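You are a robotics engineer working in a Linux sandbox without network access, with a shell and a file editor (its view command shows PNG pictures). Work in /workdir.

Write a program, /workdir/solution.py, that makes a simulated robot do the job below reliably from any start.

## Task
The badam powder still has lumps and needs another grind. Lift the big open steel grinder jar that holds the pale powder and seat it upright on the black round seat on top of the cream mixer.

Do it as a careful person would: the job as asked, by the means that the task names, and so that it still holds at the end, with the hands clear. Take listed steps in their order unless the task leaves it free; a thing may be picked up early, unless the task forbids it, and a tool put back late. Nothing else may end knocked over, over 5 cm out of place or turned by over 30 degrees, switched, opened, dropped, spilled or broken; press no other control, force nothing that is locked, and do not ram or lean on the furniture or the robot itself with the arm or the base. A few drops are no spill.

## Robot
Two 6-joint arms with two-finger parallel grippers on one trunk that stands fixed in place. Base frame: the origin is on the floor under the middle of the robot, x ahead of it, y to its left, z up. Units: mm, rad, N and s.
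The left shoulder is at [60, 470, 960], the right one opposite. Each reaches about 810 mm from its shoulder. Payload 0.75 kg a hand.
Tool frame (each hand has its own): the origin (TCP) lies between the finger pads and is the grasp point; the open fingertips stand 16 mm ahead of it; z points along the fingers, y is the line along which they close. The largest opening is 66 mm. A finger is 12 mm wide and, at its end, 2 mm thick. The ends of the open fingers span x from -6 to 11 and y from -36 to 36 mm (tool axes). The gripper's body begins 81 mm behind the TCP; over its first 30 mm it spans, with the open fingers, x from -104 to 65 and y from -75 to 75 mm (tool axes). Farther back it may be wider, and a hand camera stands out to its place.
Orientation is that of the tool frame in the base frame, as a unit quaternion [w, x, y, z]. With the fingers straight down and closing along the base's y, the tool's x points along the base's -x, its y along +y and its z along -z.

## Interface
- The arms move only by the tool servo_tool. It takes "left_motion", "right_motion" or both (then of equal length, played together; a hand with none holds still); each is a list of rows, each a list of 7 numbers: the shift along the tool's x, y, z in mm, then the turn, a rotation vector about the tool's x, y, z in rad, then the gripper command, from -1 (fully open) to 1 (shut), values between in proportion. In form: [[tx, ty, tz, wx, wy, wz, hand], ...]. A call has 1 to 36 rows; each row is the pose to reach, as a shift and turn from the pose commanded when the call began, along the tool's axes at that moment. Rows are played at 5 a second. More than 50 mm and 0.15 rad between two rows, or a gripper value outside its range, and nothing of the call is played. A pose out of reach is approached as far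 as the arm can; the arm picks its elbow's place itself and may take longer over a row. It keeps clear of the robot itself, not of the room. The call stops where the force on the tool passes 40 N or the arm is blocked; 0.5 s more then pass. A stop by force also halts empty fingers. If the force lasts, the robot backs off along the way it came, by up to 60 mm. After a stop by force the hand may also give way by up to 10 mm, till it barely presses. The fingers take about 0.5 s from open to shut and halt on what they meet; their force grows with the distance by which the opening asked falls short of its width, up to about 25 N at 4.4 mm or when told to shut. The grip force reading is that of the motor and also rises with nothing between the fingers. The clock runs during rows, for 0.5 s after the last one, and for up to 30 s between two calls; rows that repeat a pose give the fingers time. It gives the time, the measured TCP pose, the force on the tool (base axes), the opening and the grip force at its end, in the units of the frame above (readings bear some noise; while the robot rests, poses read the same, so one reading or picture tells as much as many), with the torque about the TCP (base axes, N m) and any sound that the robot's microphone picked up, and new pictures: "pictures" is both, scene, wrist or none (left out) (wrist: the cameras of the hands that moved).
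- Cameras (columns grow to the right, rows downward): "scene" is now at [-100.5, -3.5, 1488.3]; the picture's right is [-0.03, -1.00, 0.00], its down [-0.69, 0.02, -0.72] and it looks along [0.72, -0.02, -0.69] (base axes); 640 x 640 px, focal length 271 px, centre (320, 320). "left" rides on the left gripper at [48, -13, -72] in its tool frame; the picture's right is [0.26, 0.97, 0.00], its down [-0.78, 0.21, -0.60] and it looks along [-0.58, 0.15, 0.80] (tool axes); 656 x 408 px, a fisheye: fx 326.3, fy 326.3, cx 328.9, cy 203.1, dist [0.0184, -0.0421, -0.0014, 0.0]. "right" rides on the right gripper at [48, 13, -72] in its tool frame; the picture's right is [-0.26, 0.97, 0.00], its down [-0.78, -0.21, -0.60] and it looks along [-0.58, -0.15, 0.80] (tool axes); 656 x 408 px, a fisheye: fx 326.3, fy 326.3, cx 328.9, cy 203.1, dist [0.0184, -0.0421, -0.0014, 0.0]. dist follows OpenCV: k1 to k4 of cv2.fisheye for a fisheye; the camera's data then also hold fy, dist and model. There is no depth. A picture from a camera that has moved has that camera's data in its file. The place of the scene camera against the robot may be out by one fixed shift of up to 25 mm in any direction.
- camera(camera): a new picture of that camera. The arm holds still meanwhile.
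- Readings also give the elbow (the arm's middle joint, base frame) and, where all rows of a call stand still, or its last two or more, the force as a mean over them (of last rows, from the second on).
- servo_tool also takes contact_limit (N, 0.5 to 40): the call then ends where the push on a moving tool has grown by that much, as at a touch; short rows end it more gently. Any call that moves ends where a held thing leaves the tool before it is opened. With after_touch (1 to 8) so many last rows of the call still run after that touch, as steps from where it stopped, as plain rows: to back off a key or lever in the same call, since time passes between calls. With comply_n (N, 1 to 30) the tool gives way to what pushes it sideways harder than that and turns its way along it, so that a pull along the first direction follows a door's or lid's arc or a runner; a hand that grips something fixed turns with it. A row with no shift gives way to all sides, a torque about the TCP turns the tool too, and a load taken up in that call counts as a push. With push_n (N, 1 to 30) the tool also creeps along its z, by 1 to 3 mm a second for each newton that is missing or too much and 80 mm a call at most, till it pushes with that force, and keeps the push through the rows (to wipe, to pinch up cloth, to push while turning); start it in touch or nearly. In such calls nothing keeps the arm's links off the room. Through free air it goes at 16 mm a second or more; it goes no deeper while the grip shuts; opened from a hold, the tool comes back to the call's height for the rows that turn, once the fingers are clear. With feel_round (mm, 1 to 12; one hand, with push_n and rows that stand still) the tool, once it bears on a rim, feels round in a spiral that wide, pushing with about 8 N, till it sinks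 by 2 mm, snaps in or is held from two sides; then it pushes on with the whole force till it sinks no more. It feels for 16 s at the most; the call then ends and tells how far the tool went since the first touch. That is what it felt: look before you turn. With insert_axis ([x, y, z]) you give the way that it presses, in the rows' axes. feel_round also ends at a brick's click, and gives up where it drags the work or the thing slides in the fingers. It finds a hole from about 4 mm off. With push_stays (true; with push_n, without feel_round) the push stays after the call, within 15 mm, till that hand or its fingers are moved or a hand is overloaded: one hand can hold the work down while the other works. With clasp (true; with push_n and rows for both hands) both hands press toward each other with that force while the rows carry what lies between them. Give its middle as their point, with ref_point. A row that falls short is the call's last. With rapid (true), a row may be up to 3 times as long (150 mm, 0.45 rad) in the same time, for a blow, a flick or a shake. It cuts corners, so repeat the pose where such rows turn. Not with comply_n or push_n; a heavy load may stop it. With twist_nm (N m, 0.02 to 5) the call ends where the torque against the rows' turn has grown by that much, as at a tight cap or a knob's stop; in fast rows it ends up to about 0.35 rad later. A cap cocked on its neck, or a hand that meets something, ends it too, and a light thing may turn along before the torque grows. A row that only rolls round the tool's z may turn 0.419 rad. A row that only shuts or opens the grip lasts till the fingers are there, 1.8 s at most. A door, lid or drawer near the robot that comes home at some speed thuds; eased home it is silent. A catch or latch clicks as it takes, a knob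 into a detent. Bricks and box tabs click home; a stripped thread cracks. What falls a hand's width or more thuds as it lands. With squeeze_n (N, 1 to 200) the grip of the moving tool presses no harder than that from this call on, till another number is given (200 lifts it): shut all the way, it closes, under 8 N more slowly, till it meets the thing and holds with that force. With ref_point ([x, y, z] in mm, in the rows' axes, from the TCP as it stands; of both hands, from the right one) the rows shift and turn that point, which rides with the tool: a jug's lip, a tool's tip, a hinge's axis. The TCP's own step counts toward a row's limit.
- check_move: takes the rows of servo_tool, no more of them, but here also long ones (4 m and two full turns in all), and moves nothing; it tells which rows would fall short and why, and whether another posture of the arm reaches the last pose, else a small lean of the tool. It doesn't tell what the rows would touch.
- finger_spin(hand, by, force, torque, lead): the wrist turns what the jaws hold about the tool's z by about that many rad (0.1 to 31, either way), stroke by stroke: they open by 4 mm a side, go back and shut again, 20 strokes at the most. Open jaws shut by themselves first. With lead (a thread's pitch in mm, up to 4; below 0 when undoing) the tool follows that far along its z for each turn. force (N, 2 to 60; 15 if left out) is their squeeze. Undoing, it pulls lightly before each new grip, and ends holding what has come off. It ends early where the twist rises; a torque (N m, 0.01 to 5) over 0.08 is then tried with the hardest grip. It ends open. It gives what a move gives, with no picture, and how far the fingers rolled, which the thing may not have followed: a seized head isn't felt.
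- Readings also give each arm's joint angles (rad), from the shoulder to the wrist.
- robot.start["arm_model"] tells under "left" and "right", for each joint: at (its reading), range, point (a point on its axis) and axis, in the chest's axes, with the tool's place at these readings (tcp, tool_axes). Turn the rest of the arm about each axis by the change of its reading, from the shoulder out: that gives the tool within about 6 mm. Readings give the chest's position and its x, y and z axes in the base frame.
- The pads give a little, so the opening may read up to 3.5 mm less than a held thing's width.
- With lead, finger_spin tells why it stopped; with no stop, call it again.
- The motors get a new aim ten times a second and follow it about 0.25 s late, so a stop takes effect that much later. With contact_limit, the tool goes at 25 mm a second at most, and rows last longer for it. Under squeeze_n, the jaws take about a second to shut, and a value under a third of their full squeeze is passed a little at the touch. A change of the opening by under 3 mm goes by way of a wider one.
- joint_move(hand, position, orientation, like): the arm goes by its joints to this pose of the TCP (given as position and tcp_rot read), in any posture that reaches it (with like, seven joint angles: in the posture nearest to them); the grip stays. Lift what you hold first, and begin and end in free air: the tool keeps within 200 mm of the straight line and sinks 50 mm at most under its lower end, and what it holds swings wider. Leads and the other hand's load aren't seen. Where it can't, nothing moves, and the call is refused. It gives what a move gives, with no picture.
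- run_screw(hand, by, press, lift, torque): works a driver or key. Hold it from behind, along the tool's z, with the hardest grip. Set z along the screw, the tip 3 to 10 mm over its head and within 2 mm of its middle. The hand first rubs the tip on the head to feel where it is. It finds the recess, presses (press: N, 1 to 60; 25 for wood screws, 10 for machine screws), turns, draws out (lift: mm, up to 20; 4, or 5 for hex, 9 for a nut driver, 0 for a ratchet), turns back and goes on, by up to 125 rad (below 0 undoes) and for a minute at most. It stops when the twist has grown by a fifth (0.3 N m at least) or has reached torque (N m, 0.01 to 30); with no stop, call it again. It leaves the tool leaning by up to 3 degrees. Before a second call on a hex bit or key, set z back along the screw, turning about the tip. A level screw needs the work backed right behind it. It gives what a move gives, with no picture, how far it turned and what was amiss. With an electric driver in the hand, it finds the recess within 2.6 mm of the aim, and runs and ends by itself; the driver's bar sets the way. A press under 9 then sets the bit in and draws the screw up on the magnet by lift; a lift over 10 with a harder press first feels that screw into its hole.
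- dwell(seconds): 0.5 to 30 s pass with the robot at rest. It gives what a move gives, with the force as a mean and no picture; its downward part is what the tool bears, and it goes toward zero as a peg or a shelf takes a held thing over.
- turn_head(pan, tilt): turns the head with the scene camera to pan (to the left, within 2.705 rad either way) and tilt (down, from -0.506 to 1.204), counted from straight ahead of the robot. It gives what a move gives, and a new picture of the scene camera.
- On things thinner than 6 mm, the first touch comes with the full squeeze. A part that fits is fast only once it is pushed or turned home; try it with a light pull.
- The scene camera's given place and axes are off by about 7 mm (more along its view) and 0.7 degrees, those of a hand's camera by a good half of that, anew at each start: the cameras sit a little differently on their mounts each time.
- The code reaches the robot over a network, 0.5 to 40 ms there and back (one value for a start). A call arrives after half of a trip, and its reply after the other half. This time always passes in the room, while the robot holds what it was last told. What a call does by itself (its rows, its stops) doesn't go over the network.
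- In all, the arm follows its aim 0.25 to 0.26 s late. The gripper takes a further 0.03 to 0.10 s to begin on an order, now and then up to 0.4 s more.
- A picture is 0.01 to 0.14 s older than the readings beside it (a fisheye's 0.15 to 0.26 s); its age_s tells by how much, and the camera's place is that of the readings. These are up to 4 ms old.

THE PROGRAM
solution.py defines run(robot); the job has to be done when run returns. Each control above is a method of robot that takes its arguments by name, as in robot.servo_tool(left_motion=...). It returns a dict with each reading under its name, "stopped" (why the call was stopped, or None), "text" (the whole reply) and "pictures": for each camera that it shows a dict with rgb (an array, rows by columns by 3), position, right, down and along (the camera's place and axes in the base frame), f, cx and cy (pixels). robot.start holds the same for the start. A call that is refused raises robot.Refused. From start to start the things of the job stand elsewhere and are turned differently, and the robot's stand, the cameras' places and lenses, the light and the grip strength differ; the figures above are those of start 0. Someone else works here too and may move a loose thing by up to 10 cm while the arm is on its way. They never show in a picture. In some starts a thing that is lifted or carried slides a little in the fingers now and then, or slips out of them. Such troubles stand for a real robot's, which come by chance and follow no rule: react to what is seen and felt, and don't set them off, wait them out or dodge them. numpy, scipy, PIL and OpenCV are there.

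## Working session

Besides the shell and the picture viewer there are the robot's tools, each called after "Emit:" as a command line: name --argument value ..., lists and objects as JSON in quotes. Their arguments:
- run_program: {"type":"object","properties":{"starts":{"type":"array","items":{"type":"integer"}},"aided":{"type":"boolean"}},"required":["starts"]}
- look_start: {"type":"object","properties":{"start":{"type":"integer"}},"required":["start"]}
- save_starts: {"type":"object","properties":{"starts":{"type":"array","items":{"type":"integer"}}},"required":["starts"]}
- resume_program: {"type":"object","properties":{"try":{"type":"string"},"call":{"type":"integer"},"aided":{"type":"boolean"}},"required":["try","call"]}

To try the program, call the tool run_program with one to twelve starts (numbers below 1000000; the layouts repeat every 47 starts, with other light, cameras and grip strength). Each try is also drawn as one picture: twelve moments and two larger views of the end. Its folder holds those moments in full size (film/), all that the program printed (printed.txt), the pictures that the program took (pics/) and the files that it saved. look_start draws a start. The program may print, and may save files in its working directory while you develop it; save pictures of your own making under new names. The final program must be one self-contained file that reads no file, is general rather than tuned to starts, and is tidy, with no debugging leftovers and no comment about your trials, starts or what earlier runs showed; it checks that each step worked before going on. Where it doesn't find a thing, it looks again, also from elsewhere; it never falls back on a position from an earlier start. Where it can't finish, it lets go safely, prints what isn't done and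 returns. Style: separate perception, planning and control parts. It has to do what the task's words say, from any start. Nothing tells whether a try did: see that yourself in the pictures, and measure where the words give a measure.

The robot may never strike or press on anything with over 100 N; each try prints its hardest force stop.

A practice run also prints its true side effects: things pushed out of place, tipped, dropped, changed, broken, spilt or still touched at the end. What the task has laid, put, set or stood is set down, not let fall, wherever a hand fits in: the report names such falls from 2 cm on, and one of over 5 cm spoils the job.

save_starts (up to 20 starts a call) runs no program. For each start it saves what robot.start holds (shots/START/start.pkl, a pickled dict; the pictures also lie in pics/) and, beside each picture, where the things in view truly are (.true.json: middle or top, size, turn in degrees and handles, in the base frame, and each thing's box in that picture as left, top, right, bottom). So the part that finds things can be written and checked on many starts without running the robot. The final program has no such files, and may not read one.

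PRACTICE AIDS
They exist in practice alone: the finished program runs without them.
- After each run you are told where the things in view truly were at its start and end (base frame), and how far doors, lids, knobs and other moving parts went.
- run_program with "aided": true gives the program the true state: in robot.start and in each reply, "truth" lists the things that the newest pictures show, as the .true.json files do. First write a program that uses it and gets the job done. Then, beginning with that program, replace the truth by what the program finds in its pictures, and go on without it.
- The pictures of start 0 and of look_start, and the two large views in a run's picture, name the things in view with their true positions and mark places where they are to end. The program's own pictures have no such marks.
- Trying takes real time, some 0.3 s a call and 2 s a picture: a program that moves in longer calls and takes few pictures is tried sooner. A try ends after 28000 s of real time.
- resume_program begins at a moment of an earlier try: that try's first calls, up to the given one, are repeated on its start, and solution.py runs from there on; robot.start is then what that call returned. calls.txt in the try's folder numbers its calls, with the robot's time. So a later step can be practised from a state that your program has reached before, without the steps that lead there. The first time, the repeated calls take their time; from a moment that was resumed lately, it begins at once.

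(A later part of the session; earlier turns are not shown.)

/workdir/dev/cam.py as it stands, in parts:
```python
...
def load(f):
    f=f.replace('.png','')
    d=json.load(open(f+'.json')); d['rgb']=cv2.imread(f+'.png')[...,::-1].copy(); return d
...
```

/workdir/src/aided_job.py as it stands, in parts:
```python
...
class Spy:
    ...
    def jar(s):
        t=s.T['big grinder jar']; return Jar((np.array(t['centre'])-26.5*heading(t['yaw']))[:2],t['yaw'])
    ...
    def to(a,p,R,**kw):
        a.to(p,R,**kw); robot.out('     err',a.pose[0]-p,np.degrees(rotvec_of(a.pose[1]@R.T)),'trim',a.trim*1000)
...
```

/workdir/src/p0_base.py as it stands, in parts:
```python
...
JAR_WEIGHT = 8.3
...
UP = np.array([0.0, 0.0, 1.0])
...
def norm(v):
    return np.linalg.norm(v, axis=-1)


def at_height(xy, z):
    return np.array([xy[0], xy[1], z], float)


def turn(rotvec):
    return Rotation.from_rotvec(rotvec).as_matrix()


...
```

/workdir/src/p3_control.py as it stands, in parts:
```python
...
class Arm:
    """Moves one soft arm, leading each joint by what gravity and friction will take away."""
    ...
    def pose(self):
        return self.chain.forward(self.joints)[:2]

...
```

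Emit:
run_program --starts '[1,2,3,6,8,9,14,17]' --aided true

```text
start 1: the program ran to its end; ended at 88 s after 52 calls; force stops 0; side effects: none; picture: runs/016_start1/film.png
truly, at the start (base frame, mm): big grinder jar middle [534.0, 33.0, 833.0], turned 135.0 degrees; mixer jar seat top [580.0, 270.0, 910.0], turned 90.0 degrees; mixer seat pin middle [512.0, 270.0, 910.0], slid to -0.0 (shut 0.0, open 3.0); mixer motor coupler middle [580.0, 270.0, 932.0], turned to -0.0 degrees (shut 0.0, open 360.0); mixer grinder middle [582.0, 270.0, 847.0], turned 90.0 degrees; flour sieve middle [415.0, -235.0, 784.0], turned 90.0 degrees; mixer grinder cord middle [501.0, 518.0, 784.0]; mixer grinder plug middle [550.0, 658.0, 930.0], turned 0.0 degrees
truly, at the end (base frame, mm): big grinder jar middle [563.0, 290.0, 983.0], turned 129.0 degrees; big grinder jar lid pin middle [525.0, 341.0, 1053.0], slid to -0.0 (shut 0.0, open 3.0); steel milk jug middle [416.0, -391.0, 828.0], turned -120.0 degrees; spice pot lid middle [405.0, -560.0, 844.0], turned 90.0 degrees; flour sieve middle [415.0, -235.0, 784.0], turned 90.0 degrees; spice pot middle [405.0, -560.0, 804.0], turned 90.0 degrees; mixer grinder middle [582.0, 270.0, 847.0], turned 90.0 degrees; storage jar lid middle [410.0, -670.0, 879.0], turned 95.0 degrees; mixer grinder cord middle [501.0, 518.0, 784.0]; mixer grinder plug middle [550.0, 658.0, 930.0], turned 0.0 degrees; storage jar middle [410.0, -670.0, 821.0], turned 95.0 degrees
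truly, parts that move: mixer seat pin slides from 0 (shut) to 3 (open) mm: -0 at the start, -0 to 3 on the way, 3 at the end; mixer motor coupler turns from 0 (shut) to 360 (open) degrees: -0 at the start, -0 to -0 on the way, -0 at the end; big grinder jar lid pin slides from 0 (shut) to 3 (open) mm: -0 at the start, -0 to -0 on the way, -0 at the end; dial turns from 0 (shut) to 355 (open) degrees: 0 at the start, 0 to 0 on the way, 0 at the end; socket switch turns from -9 (shut) to 9 (open) degrees: 9 at the start, 9 to 9 on the way, 9 at the end; small grinder jar lid pin slides from 0 (shut) to 3 (open) mm: 1.9 at the start, 1.9 to 1.9 on the way, 1.9 at the end
PLAN left Pinch(angle=np.float64(237.24603430482682), side=1, lean=50.0) [420. -15.] 0.0 False
     slide err [6.3 2.1 2.3] [  9.  -14.3] -5.0
PLAN left Pinch(angle=np.float64(186.48635926932997), side=1, lean=20.0) [390. 165.] 0.0 True
     slide err [-0.1 -2.1 -2.2] [-6.2 -8.2] -5.0
   foot [576.8 269.4 965.7] tilt [ 2.6  2.2 -0. ]
   foot [578.2 271.7 939.1] tilt [ 0.1  0.1 -0. ]
down {'name': 'big grinder jar', 'centre': [562.0, 289.0, 987.0], 'size': [193.0, 140.0, 146.0], 'yaw': 128.0, 'tilt': 4, 'foot_top_z': [908.0, 1066.0], 'handles': [[507.0, 356.0, 1014.0]]}

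start 2: the program ran to its end; ended at 66 s after 39 calls; force stops 0; side effects: none; picture: runs/016_start2/film.png
truly, at the start (base frame, mm): big grinder jar middle [460.0, -5.0, 833.0], turned -112.0 degrees; mixer jar seat top [530.0, 270.0, 910.0], turned 90.0 degrees; spice pot lid middle [355.0, -560.0, 844.0], turned 90.0 degrees; mixer motor coupler middle [530.0, 270.0, 932.0], turned to -0.0 degrees (shut 0.0, open 360.0); storage jar lid middle [360.0, -670.0, 879.0], turned 95.0 degrees; steel milk jug middle [366.0, -391.0, 828.0], turned -120.0 degrees; spice pot middle [355.0, -560.0, 804.0], turned 90.0 degrees; storage jar middle [360.0, -670.0, 821.0], turned 95.0 degrees; mixer grinder middle [532.0, 270.0, 847.0], turned 90.0 degrees; cardamom bowl middle [475.0, -565.0, 774.0], turned 90.0 degrees; storage jar lid middle [365.0, -800.0, 879.0], turned 105.0 degrees
truly, at the end (base frame, mm): big grinder jar middle [522.0, 244.0, 983.0], turned -103.0 degrees; big grinder jar lid pin middle [506.0, 182.0, 1053.0], slid to -0.0 (shut 0.0, open 3.0); steel milk jug middle [366.0, -391.0, 828.0], turned -120.0 degrees; spice pot lid middle [355.0, -560.0, 844.0], turned 90.0 degrees; flour sieve middle [365.0, -235.0, 784.0], turned 90.0 degrees; mixer grinder middle [532.0, 270.0, 847.0], turned 90.0 degrees; spice pot middle [355.0, -560.0, 804.0], turned 90.0 degrees; storage jar lid middle [360.0, -670.0, 879.0], turned 95.0 degrees; mixer grinder cord middle [451.0, 518.0, 784.0]; mixer grinder plug middle [500.0, 658.0, 930.0], turned 0.0 degrees; cardamom bowl middle [475.0, -565.0, 774.0], turned 90.0 degrees; storage jar middle [360.0, -670.0, 821.0], turned 95.0 degrees
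truly, parts that move: mixer motor coupler turns from 0 (shut) to 360 (open) degrees: -0 at the start, -0 to -0 on the way, -0 at the end; mixer seat pin slides from 0 (shut) to 3 (open) mm: -0 at the start, -0 to -0 on the way, -0 at the end; big grinder jar lid pin slides from 0 (shut) to 3 (open) mm: -0 at the start, -0 to -0 on the way, -0 at the end; dial turns from 0 (shut) to 355 (open) degrees: 0 at the start, 0 to 0 on the way, 0 at the end; socket switch turns from -9 (shut) to 9 (open) degrees: 9 at the start, 9 to 9 on the way, 9 at the end
PLAN left Pinch(angle=np.float64(112.30470710070688), side=-1, lean=20.0) [340. 135.] 0.0 True
     slide err [ 3.  -2.3  1.6] [ 1.9 -2.4] 0.0
   foot [523.5 275.6 964.7] tilt [-1.4  0.3  0. ]
   foot [529.5 270.6 946.7] tilt [-1.4  0.3  0. ]
down {'name': 'big grinder jar', 'centre': [521.0, 245.0, 988.0], 'size': [193.0, 140.0, 146.0], 'yaw': -103.0, 'tilt': 4, 'foot_top_z': [909.0, 1067.0], 'handles': [[500.0, 161.0, 1018.0]]}

start 3: the program crashed; ended at 29 s after 17 calls; force stops 0; side effects: none; picture: runs/016_start3/film.png
truly, at the start (base frame, mm): big grinder jar middle [419.0, -34.0, 833.0], turned -149.0 degrees; mixer jar seat top [530.0, 220.0, 910.0], turned 90.0 degrees; big grinder jar lid pin middle [363.0, -65.0, 903.0], slid to -0.0 (shut 0.0, open 3.0); mixer seat pin middle [462.0, 220.0, 910.0], slid to -0.0 (shut 0.0, open 3.0); mixer motor coupler middle [530.0, 220.0, 932.0], turned to -0.0 degrees (shut 0.0, open 360.0); mixer grinder middle [532.0, 220.0, 847.0], turned 90.0 degrees; flour sieve middle [365.0, -285.0, 784.0], turned 90.0 degrees; mixer grinder cord middle [451.0, 468.0, 784.0]; mixer grinder plug middle [500.0, 608.0, 930.0], turned 0.0 degrees
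truly, at the end (base frame, mm): big grinder jar middle [326.0, 102.0, 833.0], turned -159.0 degrees; mixer jar seat top [530.0, 220.0, 910.0], turned 90.0 degrees; mixer motor coupler middle [530.0, 220.0, 932.0], turned to -0.0 degrees (shut 0.0, open 360.0); mixer grinder middle [532.0, 220.0, 847.0], turned 90.0 degrees; steel milk jug middle [366.0, -441.0, 828.0], turned -120.0 degrees; flour sieve middle [365.0, -285.0, 784.0], turned 90.0 degrees; spice pot lid middle [355.0, -610.0, 844.0], turned 90.0 degrees; mixer grinder cord middle [451.0, 468.0, 784.0]; spice pot middle [355.0, -610.0, 804.0], turned 90.0 degrees; storage jar lid middle [360.0, -720.0, 879.0], turned 95.0 degrees
truly, parts that move: big grinder jar lid pin slides from 0 (shut) to 3 (open) mm: -0 at the start, -0 to -0 on the way, -0 at the end; mixer seat pin slides from 0 (shut) to 3 (open) mm: -0 at the start, -0 to -0 on the way, -0 at the end; mixer motor coupler turns from 0 (shut) to 360 (open) degrees: -0 at the start, -0 to -0 on the way, -0 at the end; socket switch turns from -9 (shut) to 9 (open) degrees: 9 at the start, 9 to 9 on the way, 9 at the end; dial turns from 0 (shut) to 355 (open) degrees: 0 at the start, 0 to 0 on the way, 0 at the end
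PLAN left Pinch(angle=np.float64(87.91295798603744), side=-1, lean=20.0) [340. 100.] 0.0 True
     slide err [ 0.9  0.3 -0.1] [-4.4 -2. ] -4.0
17 STOP stopped in row 6 (left hand): the held thing left the tool; the commanded pose is now the measured one
Traceback (most recent call last):
  File "solution.py", line 490, in run
    to(a,*pinch_pose(at_height(xy,RZ+200),s.pinch,s.turns[-1],CARRY_ROLL),step=14,tolerance=6)
    ~~^^^^^^^^^^^^^^^^^^^^^^^^^^^^^^^^^^^^^^^^^^^^^^^^^^^^^^^^^^^^^^^^^^^^^^^^^^^^^^^^^^^^^^^^
  File "solution.py", line 465, in to
    a.to(p,R,**kw); robot.out('     err',a.pose[0]-p,np.degrees(rotvec_of(a.pose[1]@R.T)),'trim',a.trim*1000)
    ~~~~^^^^^^^^^^
  File "solution.py", line 409, in to
    joints = self.through([(position, axes)], step, load)
  File "solution.py", line 401, in through
    raise Trouble("the jar left the fingers")
<run_path>.Trouble: the jar left the fingers

start 6: the program crashed; ended at 41 s after 23 calls; force stops 0; side effects: jar tipped; picture: runs/016_start6/film.png
truly, at the start (base frame, mm): big grinder jar middle [496.0, 38.0, 833.0], turned 58.0 degrees; mixer jar seat top [580.0, 270.0, 910.0], turned 90.0 degrees; mixer seat pin middle [512.0, 270.0, 910.0], slid to -0.0 (shut 0.0, open 3.0); mixer motor coupler middle [580.0, 270.0, 932.0], turned to -0.0 degrees (shut 0.0, open 360.0); mixer grinder middle [582.0, 270.0, 847.0], turned 90.0 degrees; flour sieve middle [415.0, -235.0, 784.0], turned 90.0 degrees; mixer grinder cord middle [501.0, 519.0, 784.0]; mixer grinder plug middle [550.0, 658.0, 930.0], turned 0.0 degrees
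truly, at the end (base frame, mm): big grinder jar middle [517.0, 251.0, 1000.0], turned 96.0 degrees; mixer jar seat top [580.0, 270.0, 910.0], turned 90.0 degrees; mixer seat pin middle [512.0, 270.0, 910.0], slid to -0.0 (shut 0.0, open 3.0); steel milk jug middle [416.0, -391.0, 828.0], turned -120.0 degrees; spice pot lid middle [405.0, -560.0, 844.0], turned 90.0 degrees; flour sieve middle [415.0, -235.0, 784.0], turned 90.0 degrees; spice pot middle [405.0, -560.0, 804.0], turned 90.0 degrees; mixer grinder middle [582.0, 270.0, 847.0], turned 90.0 degrees; storage jar lid middle [410.0, -670.0, 879.0], turned 95.0 degrees; mixer grinder cord middle [501.0, 519.0, 784.0]; mixer grinder plug middle [550.0, 658.0, 930.0], turned 0.0 degrees
truly, parts that move: mixer seat pin slides from 0 (shut) to 3 (open) mm: -0 at the start, -0 to -0 on the way, -0 at the end; mixer motor coupler turns from 0 (shut) to 360 (open) degrees: -0 at the start, -0 to -0 on the way, -0 at the end; big grinder jar lid pin slides from 0 (shut) to 3 (open) mm: -0 at the start, -0 to -0 on the way, -0 at the end; dial turns from 0 (shut) to 355 (open) degrees: 0 at the start, 0 to 0 on the way, 0 at the end
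PLAN left Pinch(angle=np.float64(162.87971294959075), side=1, lean=20.0) [390. 165.] 15.0 True
     slide err [-0.1 -4.5  2.2] [-3.5  0.1] 5.0
LOST
Traceback (most recent call last):
  File "solution.py", line 470, in run
    s=plan_slide(SH,jar,mixer,mixer.xy[0]-270); a=arms[s.hand]
  File "solution.py", line 243, in plan_slide
    raise Trouble("neither hand can get at the jar's rim")
<run_path>.Trouble: neither hand can get at the jar's rim

start 8: the program ran to its end; ended at 92 s after 53 calls; force stops 0; side effects: none; picture: runs/016_start8/film.png
truly, at the start (base frame, mm): big grinder jar middle [616.0, -99.0, 833.0], turned -136.0 degrees; mixer jar seat top [530.0, 270.0, 910.0], turned 90.0 degrees; storage jar lid middle [360.0, -670.0, 879.0], turned 95.0 degrees; storage jar lid middle [365.0, -800.0, 879.0], turned 105.0 degrees; spice pot lid middle [355.0, -560.0, 844.0], turned 90.0 degrees; storage jar middle [360.0, -670.0, 821.0], turned 95.0 degrees; storage jar middle [365.0, -800.0, 821.0], turned 105.0 degrees; spice pot middle [355.0, -560.0, 804.0], turned 90.0 degrees; mixer motor coupler middle [530.0, 270.0, 932.0], turned to -0.0 degrees (shut 0.0, open 360.0); pistachio bowl middle [510.0, -670.0, 777.0], turned 90.0 degrees; cardamom bowl middle [475.0, -565.0, 774.0], turned 90.0 degrees; husk bowl middle [515.0, -775.0, 774.0], turned 90.0 degrees; steel milk jug middle [366.0, -391.0, 828.0], turned -120.0 degrees; almond bowl middle [585.0, -570.0, 783.0], turned 90.0 degrees; mixer grinder middle [532.0, 270.0, 847.0], turned 90.0 degrees; steel mixing bowl middle [505.0, -900.0, 798.0], turned 90.0 degrees
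truly, at the end (base frame, mm): big grinder jar middle [513.0, 248.0, 983.0], turned -125.0 degrees; big grinder jar lid pin middle [474.0, 197.0, 1053.0], slid to -0.0 (shut 0.0, open 3.0); steel milk jug middle [366.0, -391.0, 828.0], turned -120.0 degrees; spice pot lid middle [355.0, -560.0, 844.0], turned 90.0 degrees; flour sieve middle [365.0, -235.0, 784.0], turned 90.0 degrees; mixer grinder middle [532.0, 270.0, 847.0], turned 90.0 degrees; spice pot middle [355.0, -560.0, 804.0], turned 90.0 degrees; mixer grinder cord middle [451.0, 518.0, 784.0]; storage jar lid middle [360.0, -670.0, 879.0], turned 95.0 degrees; mixer grinder plug middle [500.0, 658.0, 930.0], turned 0.0 degrees; cardamom bowl middle [475.0, -565.0, 774.0], turned 90.0 degrees; storage jar middle [360.0, -670.0, 821.0], turned 95.0 degrees
truly, parts that move: mixer motor coupler turns from 0 (shut) to 360 (open) degrees: -0 at the start, -0 to -0 on the way, -0 at the end; mixer seat pin slides from 0 (shut) to 3 (open) mm: -0 at the start, -0 to 3 on the way, 3 at the end; big grinder jar lid pin slides from 0 (shut) to 3 (open) mm: -0 at the start, -0 to -0 on the way, -0 at the end; mixer speed dial turns from 0 (shut) to 120 (open) degrees: 0 at the start, 0 to 0 on the way, 0 at the end; dial turns from 0 (shut) to 355 (open) degrees: 0 at the start, 0 to 0 on the way, 0 at the end; socket switch turns from -9 (shut) to 9 (open) degrees: 9 at the start, 9 to 9 on the way, 9 at the end
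PLAN right Pinch(angle=np.float64(-235.88871545166418), side=-1, lean=50.0) [430.  45.] 0.0 False
     slide err [ 4.2 -3.7  3. ] [-4.  -0.6] -3.0
PLAN left Pinch(angle=np.float64(110.7062658091073), side=-1, lean=20.0) [340. 135.] 0.0 True
     slide err [ 0.4 -1.1 -1.8] [6.1 3.4] 3.0
   foot [527.7 283.3 954.7] tilt [-4.3  2.9  0. ]
   foot [527.9 270.4 938.7] tilt [-1.2  0.8  0. ]
down {'name': 'big grinder jar', 'centre': [513.0, 248.0, 984.0], 'size': [193.0, 140.0, 146.0], 'yaw': -125.0, 'tilt': 0, 'foot_top_z': [910.0, 1058.0], 'handles': [[463.0, 178.0, 1012.0]]}

start 9: the program ran to its end; ended at 89 s after 52 calls; force stops 0; side effects: none; picture: runs/016_start9/film.png
truly, at the start (base frame, mm): big grinder jar middle [546.0, 12.0, 833.0], turned 69.0 degrees; mixer jar seat top [530.0, 270.0, 910.0], turned 90.0 degrees; mixer seat pin middle [462.0, 270.0, 910.0], slid to -0.0 (shut 0.0, open 3.0); mixer motor coupler middle [530.0, 270.0, 932.0], turned to -0.0 degrees (shut 0.0, open 360.0); spice pot lid middle [355.0, -560.0, 844.0], turned 90.0 degrees; mixer grinder middle [532.0, 270.0, 847.0], turned 90.0 degrees; storage jar lid middle [360.0, -670.0, 879.0], turned 95.0 degrees; steel milk jug middle [366.0, -391.0, 828.0], turned -120.0 degrees; spice pot middle [355.0, -560.0, 804.0], turned 90.0 degrees; storage jar middle [360.0, -670.0, 821.0], turned 95.0 degrees; storage jar lid middle [365.0, -800.0, 879.0], turned 105.0 degrees; cardamom bowl middle [475.0, -565.0, 774.0], turned 90.0 degrees; mixer grinder cord middle [451.0, 518.0, 784.0]
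truly, at the end (base frame, mm): big grinder jar middle [529.0, 297.0, 983.0], turned 91.0 degrees; big grinder jar lid pin middle [531.0, 361.0, 1053.0], slid to -0.0 (shut 0.0, open 3.0); steel milk jug middle [366.0, -391.0, 828.0], turned -120.0 degrees; spice pot lid middle [355.0, -560.0, 844.0], turned 90.0 degrees; flour sieve middle [365.0, -235.0, 784.0], turned 90.0 degrees; mixer grinder middle [532.0, 270.0, 847.0], turned 90.0 degrees; spice pot middle [355.0, -560.0, 804.0], turned 90.0 degrees; storage jar lid middle [360.0, -670.0, 879.0], turned 95.0 degrees; mixer grinder cord middle [451.0, 518.0, 784.0]; mixer grinder plug middle [500.0, 658.0, 930.0], turned 0.0 degrees; cardamom bowl middle [475.0, -565.0, 774.0], turned 90.0 degrees; storage jar middle [360.0, -670.0, 821.0], turned 95.0 degrees
truly, parts that move: mixer seat pin slides from 0 (shut) to 3 (open) mm: -0 at the start, -0 to -0 on the way, -0 at the end; mixer motor coupler turns from 0 (shut) to 360 (open) degrees: -0 at the start, -0 to -0 on the way, -0 at the end; mixer speed dial turns from 0 (shut) to 120 (open) degrees: 0 at the start, 0 to 0 on the way, 0 at the end; big grinder jar lid pin slides from 0 (shut) to 3 (open) mm: -0 at the start, -0 to -0 on the way, -0 at the end; dial turns from 0 (shut) to 355 (open) degrees: 0 at the start, 0 to 0 on the way, 0 at the end; socket switch turns from -9 (shut) to 9 (open) degrees: 9 at the start, 9 to 9 on the way, 9 at the end
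PLAN right Pinch(angle=np.float64(-186.16807563087153), side=-1, lean=30.0) [410.   0.] 0.0 False
     slide err [ 6.8 -2.2  0.7] [ 0.1 -0.6] -1.0
PLAN left Pinch(angle=np.float64(166.6584490100413), side=1, lean=20.0) [340. 120.] 0.0 True
     slide err [-0.4 -4.9  2.2] [-5.  -8.6] -5.0
   foot [523. 269. 960.] tilt [ 2.  0. -0.]
   foot [529.3 270.7 941.3] tilt [ 0.6  0.  -0. ]
down {'name': 'big grinder jar', 'centre': [528.0, 297.0, 986.0], 'size': [193.0, 140.0, 146.0], 'yaw': 90.0, 'tilt': 3, 'foot_top_z': [910.0, 1063.0], 'handles': [[527.0, 383.0, 1015.0]]}

start 14: the program crashed; ended at 69 s after 37 calls; force stops 0; side effects: jar tipped; jar on the floor; spilled 245 ml or g; something was spilt; picture: runs/016_start14/film.png
truly, at the start (base frame, mm): big grinder jar middle [518.0, -6.0, 833.0], turned 85.0 degrees; mixer jar seat top [580.0, 220.0, 910.0], turned 90.0 degrees; mixer seat pin middle [512.0, 220.0, 910.0], slid to -0.0 (shut 0.0, open 3.0); mixer motor coupler middle [580.0, 220.0, 932.0], turned to -0.0 degrees (shut 0.0, open 360.0); mixer grinder middle [582.0, 220.0, 847.0], turned 90.0 degrees; flour sieve middle [415.0, -285.0, 784.0], turned 90.0 degrees
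truly, at the end (base frame, mm): big grinder jar middle [-166.0, 474.0, 56.0], turned 25.0 degrees; mixer jar seat top [580.0, 220.0, 910.0], turned 90.0 degrees; steel milk jug middle [416.0, -441.0, 828.0], turned -120.0 degrees; flour sieve middle [415.0, -285.0, 784.0], turned 90.0 degrees; mixer motor coupler middle [580.0, 220.0, 932.0], turned to -0.0 degrees (shut 0.0, open 360.0); spice pot lid middle [405.0, -610.0, 844.0], turned 90.0 degrees; mixer grinder cord middle [501.0, 469.0, 784.0]; mixer grinder middle [582.0, 220.0, 847.0], turned 90.0 degrees; spice pot middle [405.0, -610.0, 804.0], turned 90.0 degrees
truly, parts that move: mixer seat pin slides from 0 (shut) to 3 (open) mm: -0 at the start, -0 to -0 on the way, -0 at the end; mixer motor coupler turns from 0 (shut) to 360 (open) degrees: -0 at the start, -0 to -0 on the way, -0 at the end; big grinder jar lid pin slides from 0 (shut) to 3 (open) mm: -0 at the start, -0 to -0 on the way, -0 at the end
PLAN right Pinch(angle=np.float64(-186.13703784577208), side=-1, lean=20.0) [420. -20.] 30.0 False
     slide err [ 5.7 -1.5  1.2] [ 1.8 -2.2] -1.0
PLAN left Pinch(angle=np.float64(186.32713233138722), side=1, lean=20.0) [390. 130.] 0.0 True
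     slide err [-1.9 -1.6 -2.9] [-8.6 -5.4] -1.0
LOST
Traceback (most recent call last):
  File "solution.py", line 471, in run
    to(a,*jar_view_pose(SH[s.hand],jar.xy),step=40); pic(s.hand,'view');
    ~~^^^^^^^^^^^^^^^^^^^^^^^^^^^^^^^^^^^^^^^^^^^^^
  File "solution.py", line 465, in to
    a.to(p,R,**kw); robot.out('     err',a.pose[0]-p,np.degrees(rotvec_of(a.pose[1]@R.T)),'trim',a.trim*1000)
    ~~~~^^^^^^^^^^
  File "solution.py", line 409, in to
    joints = self.through([(position, axes)], step, load)
  File "solution.py", line 396, in through
    path = self.joint_path(poses, step)
  File "solution.py", line 384, in joint_path
    joints = self.chain.inverse(position + (goal - position) * share, axes @ turn(rotvec * share), joints)
  File "solution.py", line 309, in inverse
    raise Trouble("a pose is out of reach")
<run_path>.Trouble: a pose is out of reach

start 17: the program ran to its end; ended at 91 s after 53 calls; force stops 0; side effects: none; picture: runs/016_start17/film.png
truly, at the start (base frame, mm): big grinder jar middle [508.0, -25.0, 833.0], turned 30.0 degrees; mixer jar seat top [530.0, 220.0, 910.0], turned 90.0 degrees; mixer seat pin middle [462.0, 220.0, 910.0], slid to -0.0 (shut 0.0, open 3.0); mixer motor coupler middle [530.0, 220.0, 932.0], turned to -0.0 degrees (shut 0.0, open 360.0); mixer grinder middle [532.0, 220.0, 847.0], turned 90.0 degrees; flour sieve middle [365.0, -285.0, 784.0], turned 90.0 degrees
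truly, at the end (base frame, mm): big grinder jar middle [554.0, 228.0, 983.0], turned 15.0 degrees; steel milk jug middle [366.0, -441.0, 828.0], turned -120.0 degrees; big grinder jar lid pin middle [616.0, 242.0, 1053.0], slid to -0.0 (shut 0.0, open 3.0); flour sieve middle [365.0, -285.0, 784.0], turned 90.0 degrees; mixer grinder plug middle [500.0, 608.0, 930.0], turned 0.0 degrees; spice pot lid middle [355.0, -610.0, 844.0], turned 90.0 degrees; mixer grinder cord middle [451.0, 468.0, 784.0]; mixer grinder middle [532.0, 220.0, 847.0], turned 90.0 degrees; spice pot middle [355.0, -610.0, 804.0], turned 90.0 degrees; storage jar lid middle [360.0, -720.0, 879.0], turned 95.0 degrees
truly, parts that move: mixer seat pin slides from 0 (shut) to 3 (open) mm: -0 at the start, -0 to -0 on the way, -0 at the end; mixer motor coupler turns from 0 (shut) to 360 (open) degrees: -0 at the start, -0 to -0 on the way, -0 at the end; socket switch turns from -9 (shut) to 9 (open) degrees: 9 at the start, 9 to 9 on the way, 9 at the end; big grinder jar lid pin slides from 0 (shut) to 3 (open) mm: -0 at the start, -0 to -0 on the way, -0 at the end; dial turns from 0 (shut) to 355 (open) degrees: 0 at the start, 0 to 0 on the way, 0 at the end
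PLAN right Pinch(angle=np.float64(-174.54535622479727), side=-1, lean=20.0) [370. -50.] 0.0 False
     slide err [ 3.8 -1.5 -1.9] [-1.5 -0. ] 2.0
PLAN left Pinch(angle=np.float64(200.6842932133688), side=1, lean=20.0) [340. 100.] -45.0 True
     slide err [-0.2 -3.9  0.6] [-4.9 -7.9] -7.0
   foot [527.6 227.3 963.4] tilt [-2.2  3.3  0. ]
   foot [526.6 221.4 938.3] tilt [-0.1 -0.6  0. ]
down {'name': 'big grinder jar', 'centre': [553.0, 229.0, 985.0], 'size': [193.0, 140.0, 146.0], 'yaw': 15.0, 'tilt': 2, 'foot_top_z': [910.0, 1060.0], 'handles': [[637.0, 251.0, 1013.0]]}
```

```bash
cd /workdir; for s in 3 6 14; do echo "== $s"; grep -v '^     err' runs/016_start$s/full.txt | sed 's/array//g' | cut -c1-230 | tail -22; done
```

```text
== 3
1 l t2 [ 289.9  348.7 1107.7] F [-3.  1. -6.] w 66.1 | jar (([441.7, -20.4]), -149.0, 0, [760.0, 906.0]) 
2 r t5 [ 289.6 -348.7 1108.9] F [4. 2. 4.] w 66.1 | jar (([441.7, -20.4]), -149.0, 0, [760.0, 906.0]) 
  pic scene survey
4 l t8 [ 356.    93.1 1063.9] F [-3.  5. -4.] w 66.1 | jar (([441.7, -20.4]), -149.0, 0, [760.0, 906.0]) 
  pic left view
6 l t12 [423.   48.1 963. ] F [-2.  3. -2.] w 66.1 | jar (([441.7, -20.4]), -149.0, 0, [760.0, 906.0]) 
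7 l t13 [423.7  47.  942.1] F [ 3. -3. -2.] w 66.1 | jar (([441.7, -20.4]), -149.0, 0, [760.0, 906.0]) 
  pic left pre
9 l t16 [443.9  41.1 886. ] F [ 3. -6. -0.] w 66.1 | jar (([441.7, -20.4]), -149.0, 0, [760.0, 906.0]) 
  pic left straddle
11 l t18 [445.   42.2 885.5] F [ 7. -9. -1.] w 4.1 | jar (([436.8, -22.4]), -154.0, 0, [760.0, 906.0]) 
  pic left held
13 l t24 [343.9 162.6 885.9] F [1. 1. 0.] w 4.1 | jar (([335.6,  98. ]), -153.0, 0, [760.0, 907.0]) 
  pic left slid
  pic scene slid
16 l t27 [343.  161.1 916.7] F [ 3. -5. -6.] w 4.9 | jar (([334.6,  95.9]), -158.0, 3, [757.0, 914.0]) 
17 l t29 [344.6 159.7 982. ] F [ 4. -3.  7.] w 0.0 | jar (([350.7, 111.5]), -159.0, 0, [760.0, 906.0]) stopped in row 6 (left hand): the held thing left the tool; the commanded pose is now the measured one
== 6
2 r t5 [ 290.4 -347.4 1108.2] F [5. 4. 6.] w 66.0 | jar (([482. ,  15.5]), 58.0, 0, [760.0, 906.0]) 
  pic scene survey
4 l t8 [ 386.8  120.1 1062. ] F [-4.  4. -5.] w 66.0 | jar (([482. ,  15.5]), 58.0, 0, [760.0, 906.0]) 
  pic left view
6 l t12 [423.   56.5 963.4] F [-8.  8. -4.] w 66.0 | jar (([482. ,  15.5]), 58.0, 0, [760.0, 906.0]) 
7 l t13 [424.3  54.6 944.7] F [ 9. -9.  3.] w 66.0 | jar (([482. ,  15.5]), 58.0, 0, [760.0, 906.0]) 
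  pic left pre
9 l t16 [420.9  34.3 886.8] F [ 2. -2.  1.] w 66.0 | jar (([482. ,  15.5]), 58.0, 0, [760.0, 906.0]) 
  pic left straddle
11 l t18 [421.4  33.9 888.2] F [-12.  13.   0.] w 4.8 | jar (([476.2,  20.8]), 61.0, 1, [759.0, 908.0]) 
  pic left held
13 l t24 [326.9 162.5 887.9] F [-1. -4. -0.] w 4.8 | jar (([386.5, 165.1]), 78.0, 0, [760.0, 906.0]) 
  pic left slid
  pic scene slid
16 l t27 [326.5 165.9 914.3] F [  3.  -5. -11.] w 4.0 | jar (([385.7, 172.6]), 85.0, 6, [766.0, 935.0]) 
17 l t31 [ 327.2  167.8 1081.2] F [  1.  -0. -11.] w 3.6 | jar (([384.7, 169.6]), 85.0, 7, [926.0, 1101.0]) 
  pic left lifted
  pic scene lifted
20 l t35 [ 505.8  256.7 1102.2] F [ 3. -4. 10.] w 14.0 | jar (([519.8, 225.6]), 96.0, 44, [869.0, 1130.0]) 
21 l t37 [ 509.4  261.1 1102. ] F [ 2. -1.  2.] w 65.6 | jar (([519.8, 224.6]), 96.0, 44, [870.0, 1130.0]) 
22 l t41 [ 291.4  350.2 1108.6] F [ 4. -1.  2.] w 65.6 | jar (([519.8, 224.6]), 96.0, 44, [870.0, 1130.0]) 
  pic scene survey
== 14
16 r t33 [ 289.2 -348.8 1107.9] F [-3. -2. -7.] w 65.6 | jar (([421.8, -22.2]), 114.0, 0, [760.0, 906.0]) 
  pic scene survey
18 l t36 [ 345.4   84.7 1061.4] F [ 0.  2. -2.] w 65.9 | jar (([421.8, -22.2]), 114.0, 0, [760.0, 906.0]) 
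  pic left view
20 l t38 [352.9  -7.6 962.1] F [-2.  4. -3.] w 65.9 | jar (([421.8, -22.2]), 114.0, 0, [760.0, 906.0]) 
21 l t40 [352.8  -8.7 942.9] F [-3.  3. -3.] w 65.9 | jar (([421.8, -22.2]), 114.0, 0, [760.0, 906.0]) 
  pic left pre
23 l t43 [357.3 -28.2 882.6] F [-3.  5. -2.] w 65.9 | jar (([421.8, -22.2]), 114.0, 0, [760.0, 906.0]) 
  pic left straddle
25 l t45 [359.9 -27.3 883. ] F [-1.  4.  1.] w 3.5 | jar (([414.8, -23.2]), 114.0, 0, [760.0, 907.0]) 
  pic left held
27 l t51 [325.1 121.  882.8] F [ 4. -6. -0.] w 3.5 | jar (([381.4, 124.6]), 113.0, 0, [760.0, 907.0]) 
  pic left slid
  pic scene slid
30 l t54 [327.7 122.6 914.2] F [ 5. -5. -7.] w 4.6 | jar (([383.8, 125.8]), 114.0, 4, [759.0, 916.0]) 
31 l t58 [ 326.7  123.4 1083.2] F [  0.  -1. -10.] w 4.9 | jar (([380.8, 126.8]), 114.0, 5, [924.0, 1086.0]) 
  pic left lifted
  pic scene lifted
34 l t62 [ 499.1  207.9 1108.2] F [-21.   5.  -6.] w 15.1 | jar (([508.4, 191.3]), 104.0, 40, [909.0, 1113.0]) 
35 l t65 [ 497.2  206.  1108.1] F [ 3. -1.  2.] w 65.9 | jar (([494.2, 198.8]), 108.0, 34, [897.0, 1115.0]) 
36 l t69 [ 291.2  350.4 1108.4] F [ 1. -0. -0.] w 65.9 | jar (([-190. ,  462.8]), 25.0, 91, [-52.0, 165.0]) 
  pic scene survey
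```

```bash
cd /workdir; for s in 1 2 8 9 17; do echo "== $s"; grep -v '^     err' runs/016_start$s/full.txt | grep -v pic | sed 's/array//g' | cut -c1-200 | grep -v 'w 6[56]' ; done
```

```text
== 1
11 l t18 [523.8 -33.1 898.2] F [ 4. -2.  2.] w 5.4 | jar (([544.7,   6.3]), 138.0, 0, [760.0, 907.0]) 
13 l t24 [392.5 -65.7 899.5] F [  7. -12.   1.] w 3.8 | jar (([429. , -29.3]), 130.0, 9, [750.0, 930.0]) 
25 l t44 [370.8 -37.6 883.9] F [-2.  4.  1.] w 3.8 | jar (([428.8, -33. ]), 124.0, 1, [759.0, 909.0]) 
27 l t50 [327.6 155.4 883.8] F [ 0. -3.  1.] w 3.8 | jar (([383.8, 156.8]), 119.0, 1, [759.0, 908.0]) 
30 l t53 [327.7 156.2 914. ] F [  1.  -2. -11.] w 3.8 | jar (([391.6, 156.3]), 121.0, 7, [783.0, 958.0]) 
31 l t57 [ 326.2  158.4 1082.6] F [ -2.   4. -14.] w 3.8 | jar (([396.8, 166. ]), 124.0, 8, [952.0, 1129.0]) 
34 l t61 [ 509.1  261.2 1081. ] F [-11.   4. -19.] w 3.8 | jar (([572.7, 273.4]), 129.0, 5, [952.0, 1118.0]) 
40 l t70 [ 516.1  258.  1057.9] F [ -8.   4. -16.] w 3.8 | jar (([577.7, 271.4]), 129.0, 4, [934.0, 1091.0]) 
41 l t72 [ 517.3  257.3 1057.3] F [ -2.   1. -12.] w 3.8 | jar (([578. , 271.7]), 130.0, 4, [933.0, 1090.0]) 
43 l t75 [ 518.2  255.7 1033.3] F [10. -3.  3.] w 4.1 | jar (([578.7, 269.4]), 129.0, 3, [909.0, 1065.0]) 
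44 l t76 [ 517.3  256.1 1032.9] F [-3.  0. -2.] w 3.8 | jar (([578.3, 268.1]), 128.0, 4, [908.0, 1066.0]) 
== 2
11 l t18 [446.3  78.7 886.6] F [-0. -0. -1.] w 3.5 | jar (([469.9,  20.6]), -112.0, 0, [760.0, 906.0]) 
13 l t25 [318.8 191.2 886.6] F [ 4. -2.  0.] w 3.5 | jar (([341.9, 132.6]), -112.0, 0, [760.0, 906.0]) 
16 l t27 [316.5 192.5 911.5] F [ 6. -9. -8.] w 3.8 | jar (([339.2, 131. ]), -115.0, 4, [782.0, 938.0]) 
17 l t31 [ 315.6  191.2 1078.8] F [ 3. -6. -6.] w 3.8 | jar (([340.2, 132. ]), -115.0, 4, [948.0, 1106.0]) 
18 l t32 [ 316.   193.9 1086.6] F [ 1. -2. -8.] w 3.8 | jar (([341.8, 134.2]), -114.0, 5, [956.0, 1116.0]) 
21 l t37 [ 483.7  324.8 1087.5] F [ -9.   4. -17.] w 3.8 | jar (([521.5, 273.9]), -102.0, 5, [955.0, 1116.0]) 
27 l t46 [ 491.   321.4 1069.7] F [ 7. -4. -3.] w 3.8 | jar (([528.5, 268.9]), -102.0, 5, [939.0, 1099.0]) 
28 l t48 [ 491.6  322.1 1065.9] F [11. -5. -4.] w 3.8 | jar (([528.5, 268.9]), -102.0, 5, [937.0, 1095.0]) 
30 l t51 [ 493.5  324.6 1037.5] F [ 9. -4.  5.] w 4.6 | jar (([528.4, 269.7]), -104.0, 3, [909.0, 1065.0]) 
31 l t53 [ 492.3  325.5 1037.5] F [-2.  2. -1.] w 4.1 | jar (([527. , 270.8]), -103.0, 4, [909.0, 1067.0]) 
== 8
12 r t19 [600.4 -30.8 897.5] F [ 0. -2.  1.] w 5.7 | jar (([630.3, -82. ]), -140.0, 0, [760.0, 907.0]) 
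14 r t25 [398.7  93.3 900.1] F [ -4. -18.  -0.] w 5.7 | jar (([426. ,  44.4]), -139.0, 0, [760.0, 906.0]) 
26 l t47 [401.9 102.1 883.8] F [ 3. -5.  0.] w 3.4 | jar (([425.7,  47.7]), -138.0, 0, [760.0, 906.0]) 
28 l t54 [318.1 192.9 883.5] F [ 2. -1.  0.] w 3.4 | jar (([346.1, 138.4]), -136.0, 0, [760.0, 906.0]) 
31 l t56 [317.  193.7 912.2] F [ 4. -5. -8.] w 3.0 | jar (([343.3, 136. ]), -140.0, 3, [783.0, 942.0]) 
32 l t60 [ 315.8  192.8 1080.4] F [ -3.   2. -16.] w 3.0 | jar (([345.7, 139.7]), -138.0, 5, [943.0, 1109.0]) 
35 l t65 [ 485.8  324.2 1081.6] F [ 4. -2. -5.] w 3.0 | jar (([523.8, 278. ]), -124.0, 5, [942.0, 1107.0]) 
41 l t74 [ 492.9  318.4 1066.1] F [  1.   1. -10.] w 3.0 | jar (([527.2, 268.7]), -125.0, 1, [935.0, 1086.0]) 
42 l t76 [ 494.2  319.8 1067.4] F [ -9.   4. -16.] w 3.0 | jar (([527.2, 269.7]), -125.0, 0, [939.0, 1085.0]) 
44 l t78 [ 495.6  319.8 1038.7] F [ 1. -1. -6.] w 3.0 | jar (([529.2, 268.7]), -125.0, 1, [910.0, 1058.0]) 
45 l t80 [ 494.5  320.7 1038.4] F [-8.  3. -6.] w 3.0 | jar (([528.2, 269.7]), -125.0, 0, [910.0, 1058.0]) 
== 9
11 r t18 [475.1  -6.6 889.9] F [-1. -2.  0.] w 4.8 | jar (([532.1, -13.6]), 68.0, 0, [760.0, 906.0]) 
13 r t24 [353.7   4.9 889.8] F [10.  8.  2.] w 4.8 | jar (([410.1,  -0.6]), 68.0, 0, [760.0, 908.0]) 
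25 l t45 [350.5  15.4 886.1] F [ 3. -2. -0.] w 3.8 | jar (([407.8,  -2. ]), 65.0, 0, [760.0, 906.0]) 
27 l t52 [278.  130.2 887.2] F [ 2. -6.  1.] w 3.8 | jar (([335. , 111.4]), 63.0, 0, [760.0, 907.0]) 
30 l t54 [279.1 134.5 912.8] F [  1.  -1. -10.] w 4.3 | jar (([340.6, 116.6]), 67.0, 4, [783.0, 944.0]) 
31 l t58 [ 278.   134.5 1080.2] F [ 1. -2. -8.] w 4.3 | jar (([337.6, 116.6]), 67.0, 3, [950.0, 1109.0]) 
34 l t62 [ 458.8  262.7 1081.5] F [ -9.   3. -18.] w 4.3 | jar (([521.5, 271.5]), 89.0, 4, [950.0, 1109.0]) 
40 l t71 [ 466.6  260.8 1065.1] F [ -2.   0. -12.] w 4.6 | jar (([529. , 271.5]), 90.0, 3, [937.0, 1090.0]) 
41 l t73 [ 466.6  260.4 1062.6] F [ -4.   0. -12.] w 4.6 | jar (([528. , 272.5]), 90.0, 2, [934.0, 1088.0]) 
43 l t75 [ 466.9  258.5 1038. ] F [ 6. -4. -1.] w 4.6 | jar (([528. , 270.5]), 90.0, 2, [910.0, 1063.0]) 
44 l t77 [ 466.6  258.7 1038.1] F [-1.  0. -2.] w 4.6 | jar (([528. , 270.5]), 90.0, 3, [910.0, 1063.0]) 
== 17
12 r t21 [423.6 -44.7 884.6] F [11. 10.  2.] w 2.9 | jar (([480.3, -37.6]), 31.0, 0, [760.0, 906.0]) 
14 r t27 [311.1 -57.4 884.2] F [ 8.  6. -0.] w 2.9 | jar (([368.5, -50. ]), 32.0, 0, [760.0, 906.0]) 
26 l t47 [312.9 -71.5 885.3] F [-0.  4. -0.] w 3.4 | jar (([365.1, -53.2]), 30.0, 0, [760.0, 906.0]) 
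28 l t53 [282.6 122.2 886. ] F [  4. -10.   2.] w 3.0 | jar (([335.1,  92.1]), -20.0, 0, [760.0, 906.0]) 
31 l t56 [282.8 126.7 913.1] F [  1.  -1. -11.] w 3.2 | jar (([341.4,  97.9]), -15.0, 5, [786.0, 950.0]) 
32 l t60 [ 282.3  126.2 1080.6] F [  1.   1. -13.] w 3.4 | jar (([340.4,  98.9]), -15.0, 4, [954.0, 1116.0]) 
35 l t64 [ 459.6  219.7 1082.6] F [  0.   0. -10.] w 3.4 | jar (([522.2, 224. ]), 13.0, 4, [955.0, 1118.0]) 
41 l t73 [ 467.5  217.2 1062.2] F [ -0.   1. -10.] w 3.4 | jar (([527.3, 221.6]), 14.0, 2, [935.0, 1086.0]) 
42 l t74 [ 469.2  217.5 1060.4] F [ 4. -3. -9.] w 3.4 | jar (([529.4, 222.1]), 15.0, 1, [933.0, 1083.0]) 
44 l t77 [ 470.2  216.4 1038.1] F [ 7. -3. -4.] w 3.4 | jar (([530.4, 222.1]), 15.0, 2, [910.0, 1062.0]) 
45 l t78 [ 468.   216.8 1037.4] F [-9.  4. -8.] w 3.4 | jar (([527.4, 222.1]), 15.0, 2, [910.0, 1060.0]) 
```

```bash
cd /workdir; ls runs/016_start14/pics runs/016_start6/pics | grep png | tr '\n' ' '; python - <<'EOF'
import cv2,glob,json,numpy as np
def g(im): return (255*(im/255.)**0.55).astype(np.uint8)
rows=[]
for s in (14,6,9):
    L=json.load(open(f'runs/016_start{s}/log.json')); fs=sorted(glob.glob(f'runs/016_start{s}/pics/*.png'))[3:]
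    pick=[f for f,l in zip(fs,L) if l['tag'] in('slid','lifted')]
    ims=[g(cv2.imread(f)) for f in pick]
    ims=[cv2.resize(im[200:404,110:438],None,fx=2,fy=2) if im.shape[0]==640 else im for im in ims]
    rows.append(np.hstack([ims[0],ims[2],ims[3]]))
cv2.imwrite('v/a.png',np.vstack(rows))
EOF
cat > dev/e11.py <<'EOF'
def run(robot):
    robot=Spy(robot); rd=dict(robot.start); robot.tag=''
    rd.update(robot.camera(camera='scene')); rd.update(robot.dwell(seconds=.5))
    a=Arm(robot,'left',rd); a.grip=1.
    p0,R0=a.pose; c=robot.jar().xy; out=at_height(p0[:2]-c,0); out/=norm(out)
    for dz in (0,6,12,18,24,30,45,60,90):
        R=turn(np.cross(UP,out)*np.radians(min(9,dz/2)))@R0
        try: a.to(p0+dz*UP,R,step=6,load=min(1,dz/12)*JAR_WEIGHT)
        except Trouble as e: print(e); break
        t=robot.T['big grinder jar']; print(dz,'rose %.1f'%(a.pose[0][2]-p0[2]),'jar rose',t['centre'][2]-833,'tilt',t['tilt'],'w',rd['left_grip_width'],'grip F',rd['left_grip_force'],rd['left_wrist_force'],rd['time'])
EOF
cat src/p0_base.py src/p2_plan.py src/p3_control.py src/aided_job.py dev/e11.py > solution.py; sed -n 10,17p runs/016_start3/calls.txt
```

```text
000_left.png 000_right.png 000_scene.png 004_scene.png 006_right.png 010_right.png 012_right.png 015_right.png 022_scene.png 024_left.png 028_left.png 030_left.png 033_left.png 036_left.png 037_scene.png 041_left.png 042_scene.png 047_scene.png 000_left.png 000_right.png 000_scene.png 004_scene.png 006_left.png 010_left.png 012_left.png 015_left.png 018_left.png 019_scene.png 023_left.png 024_scene.png 029_scene.png 10 16.1 s camera
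11 18.3 s servo_tool
12 18.4 s camera
13 24.5 s servo_tool
14 24.6 s camera
15 24.6 s camera
16 27.0 s servo_tool
17 28.7 s servo_tool
```

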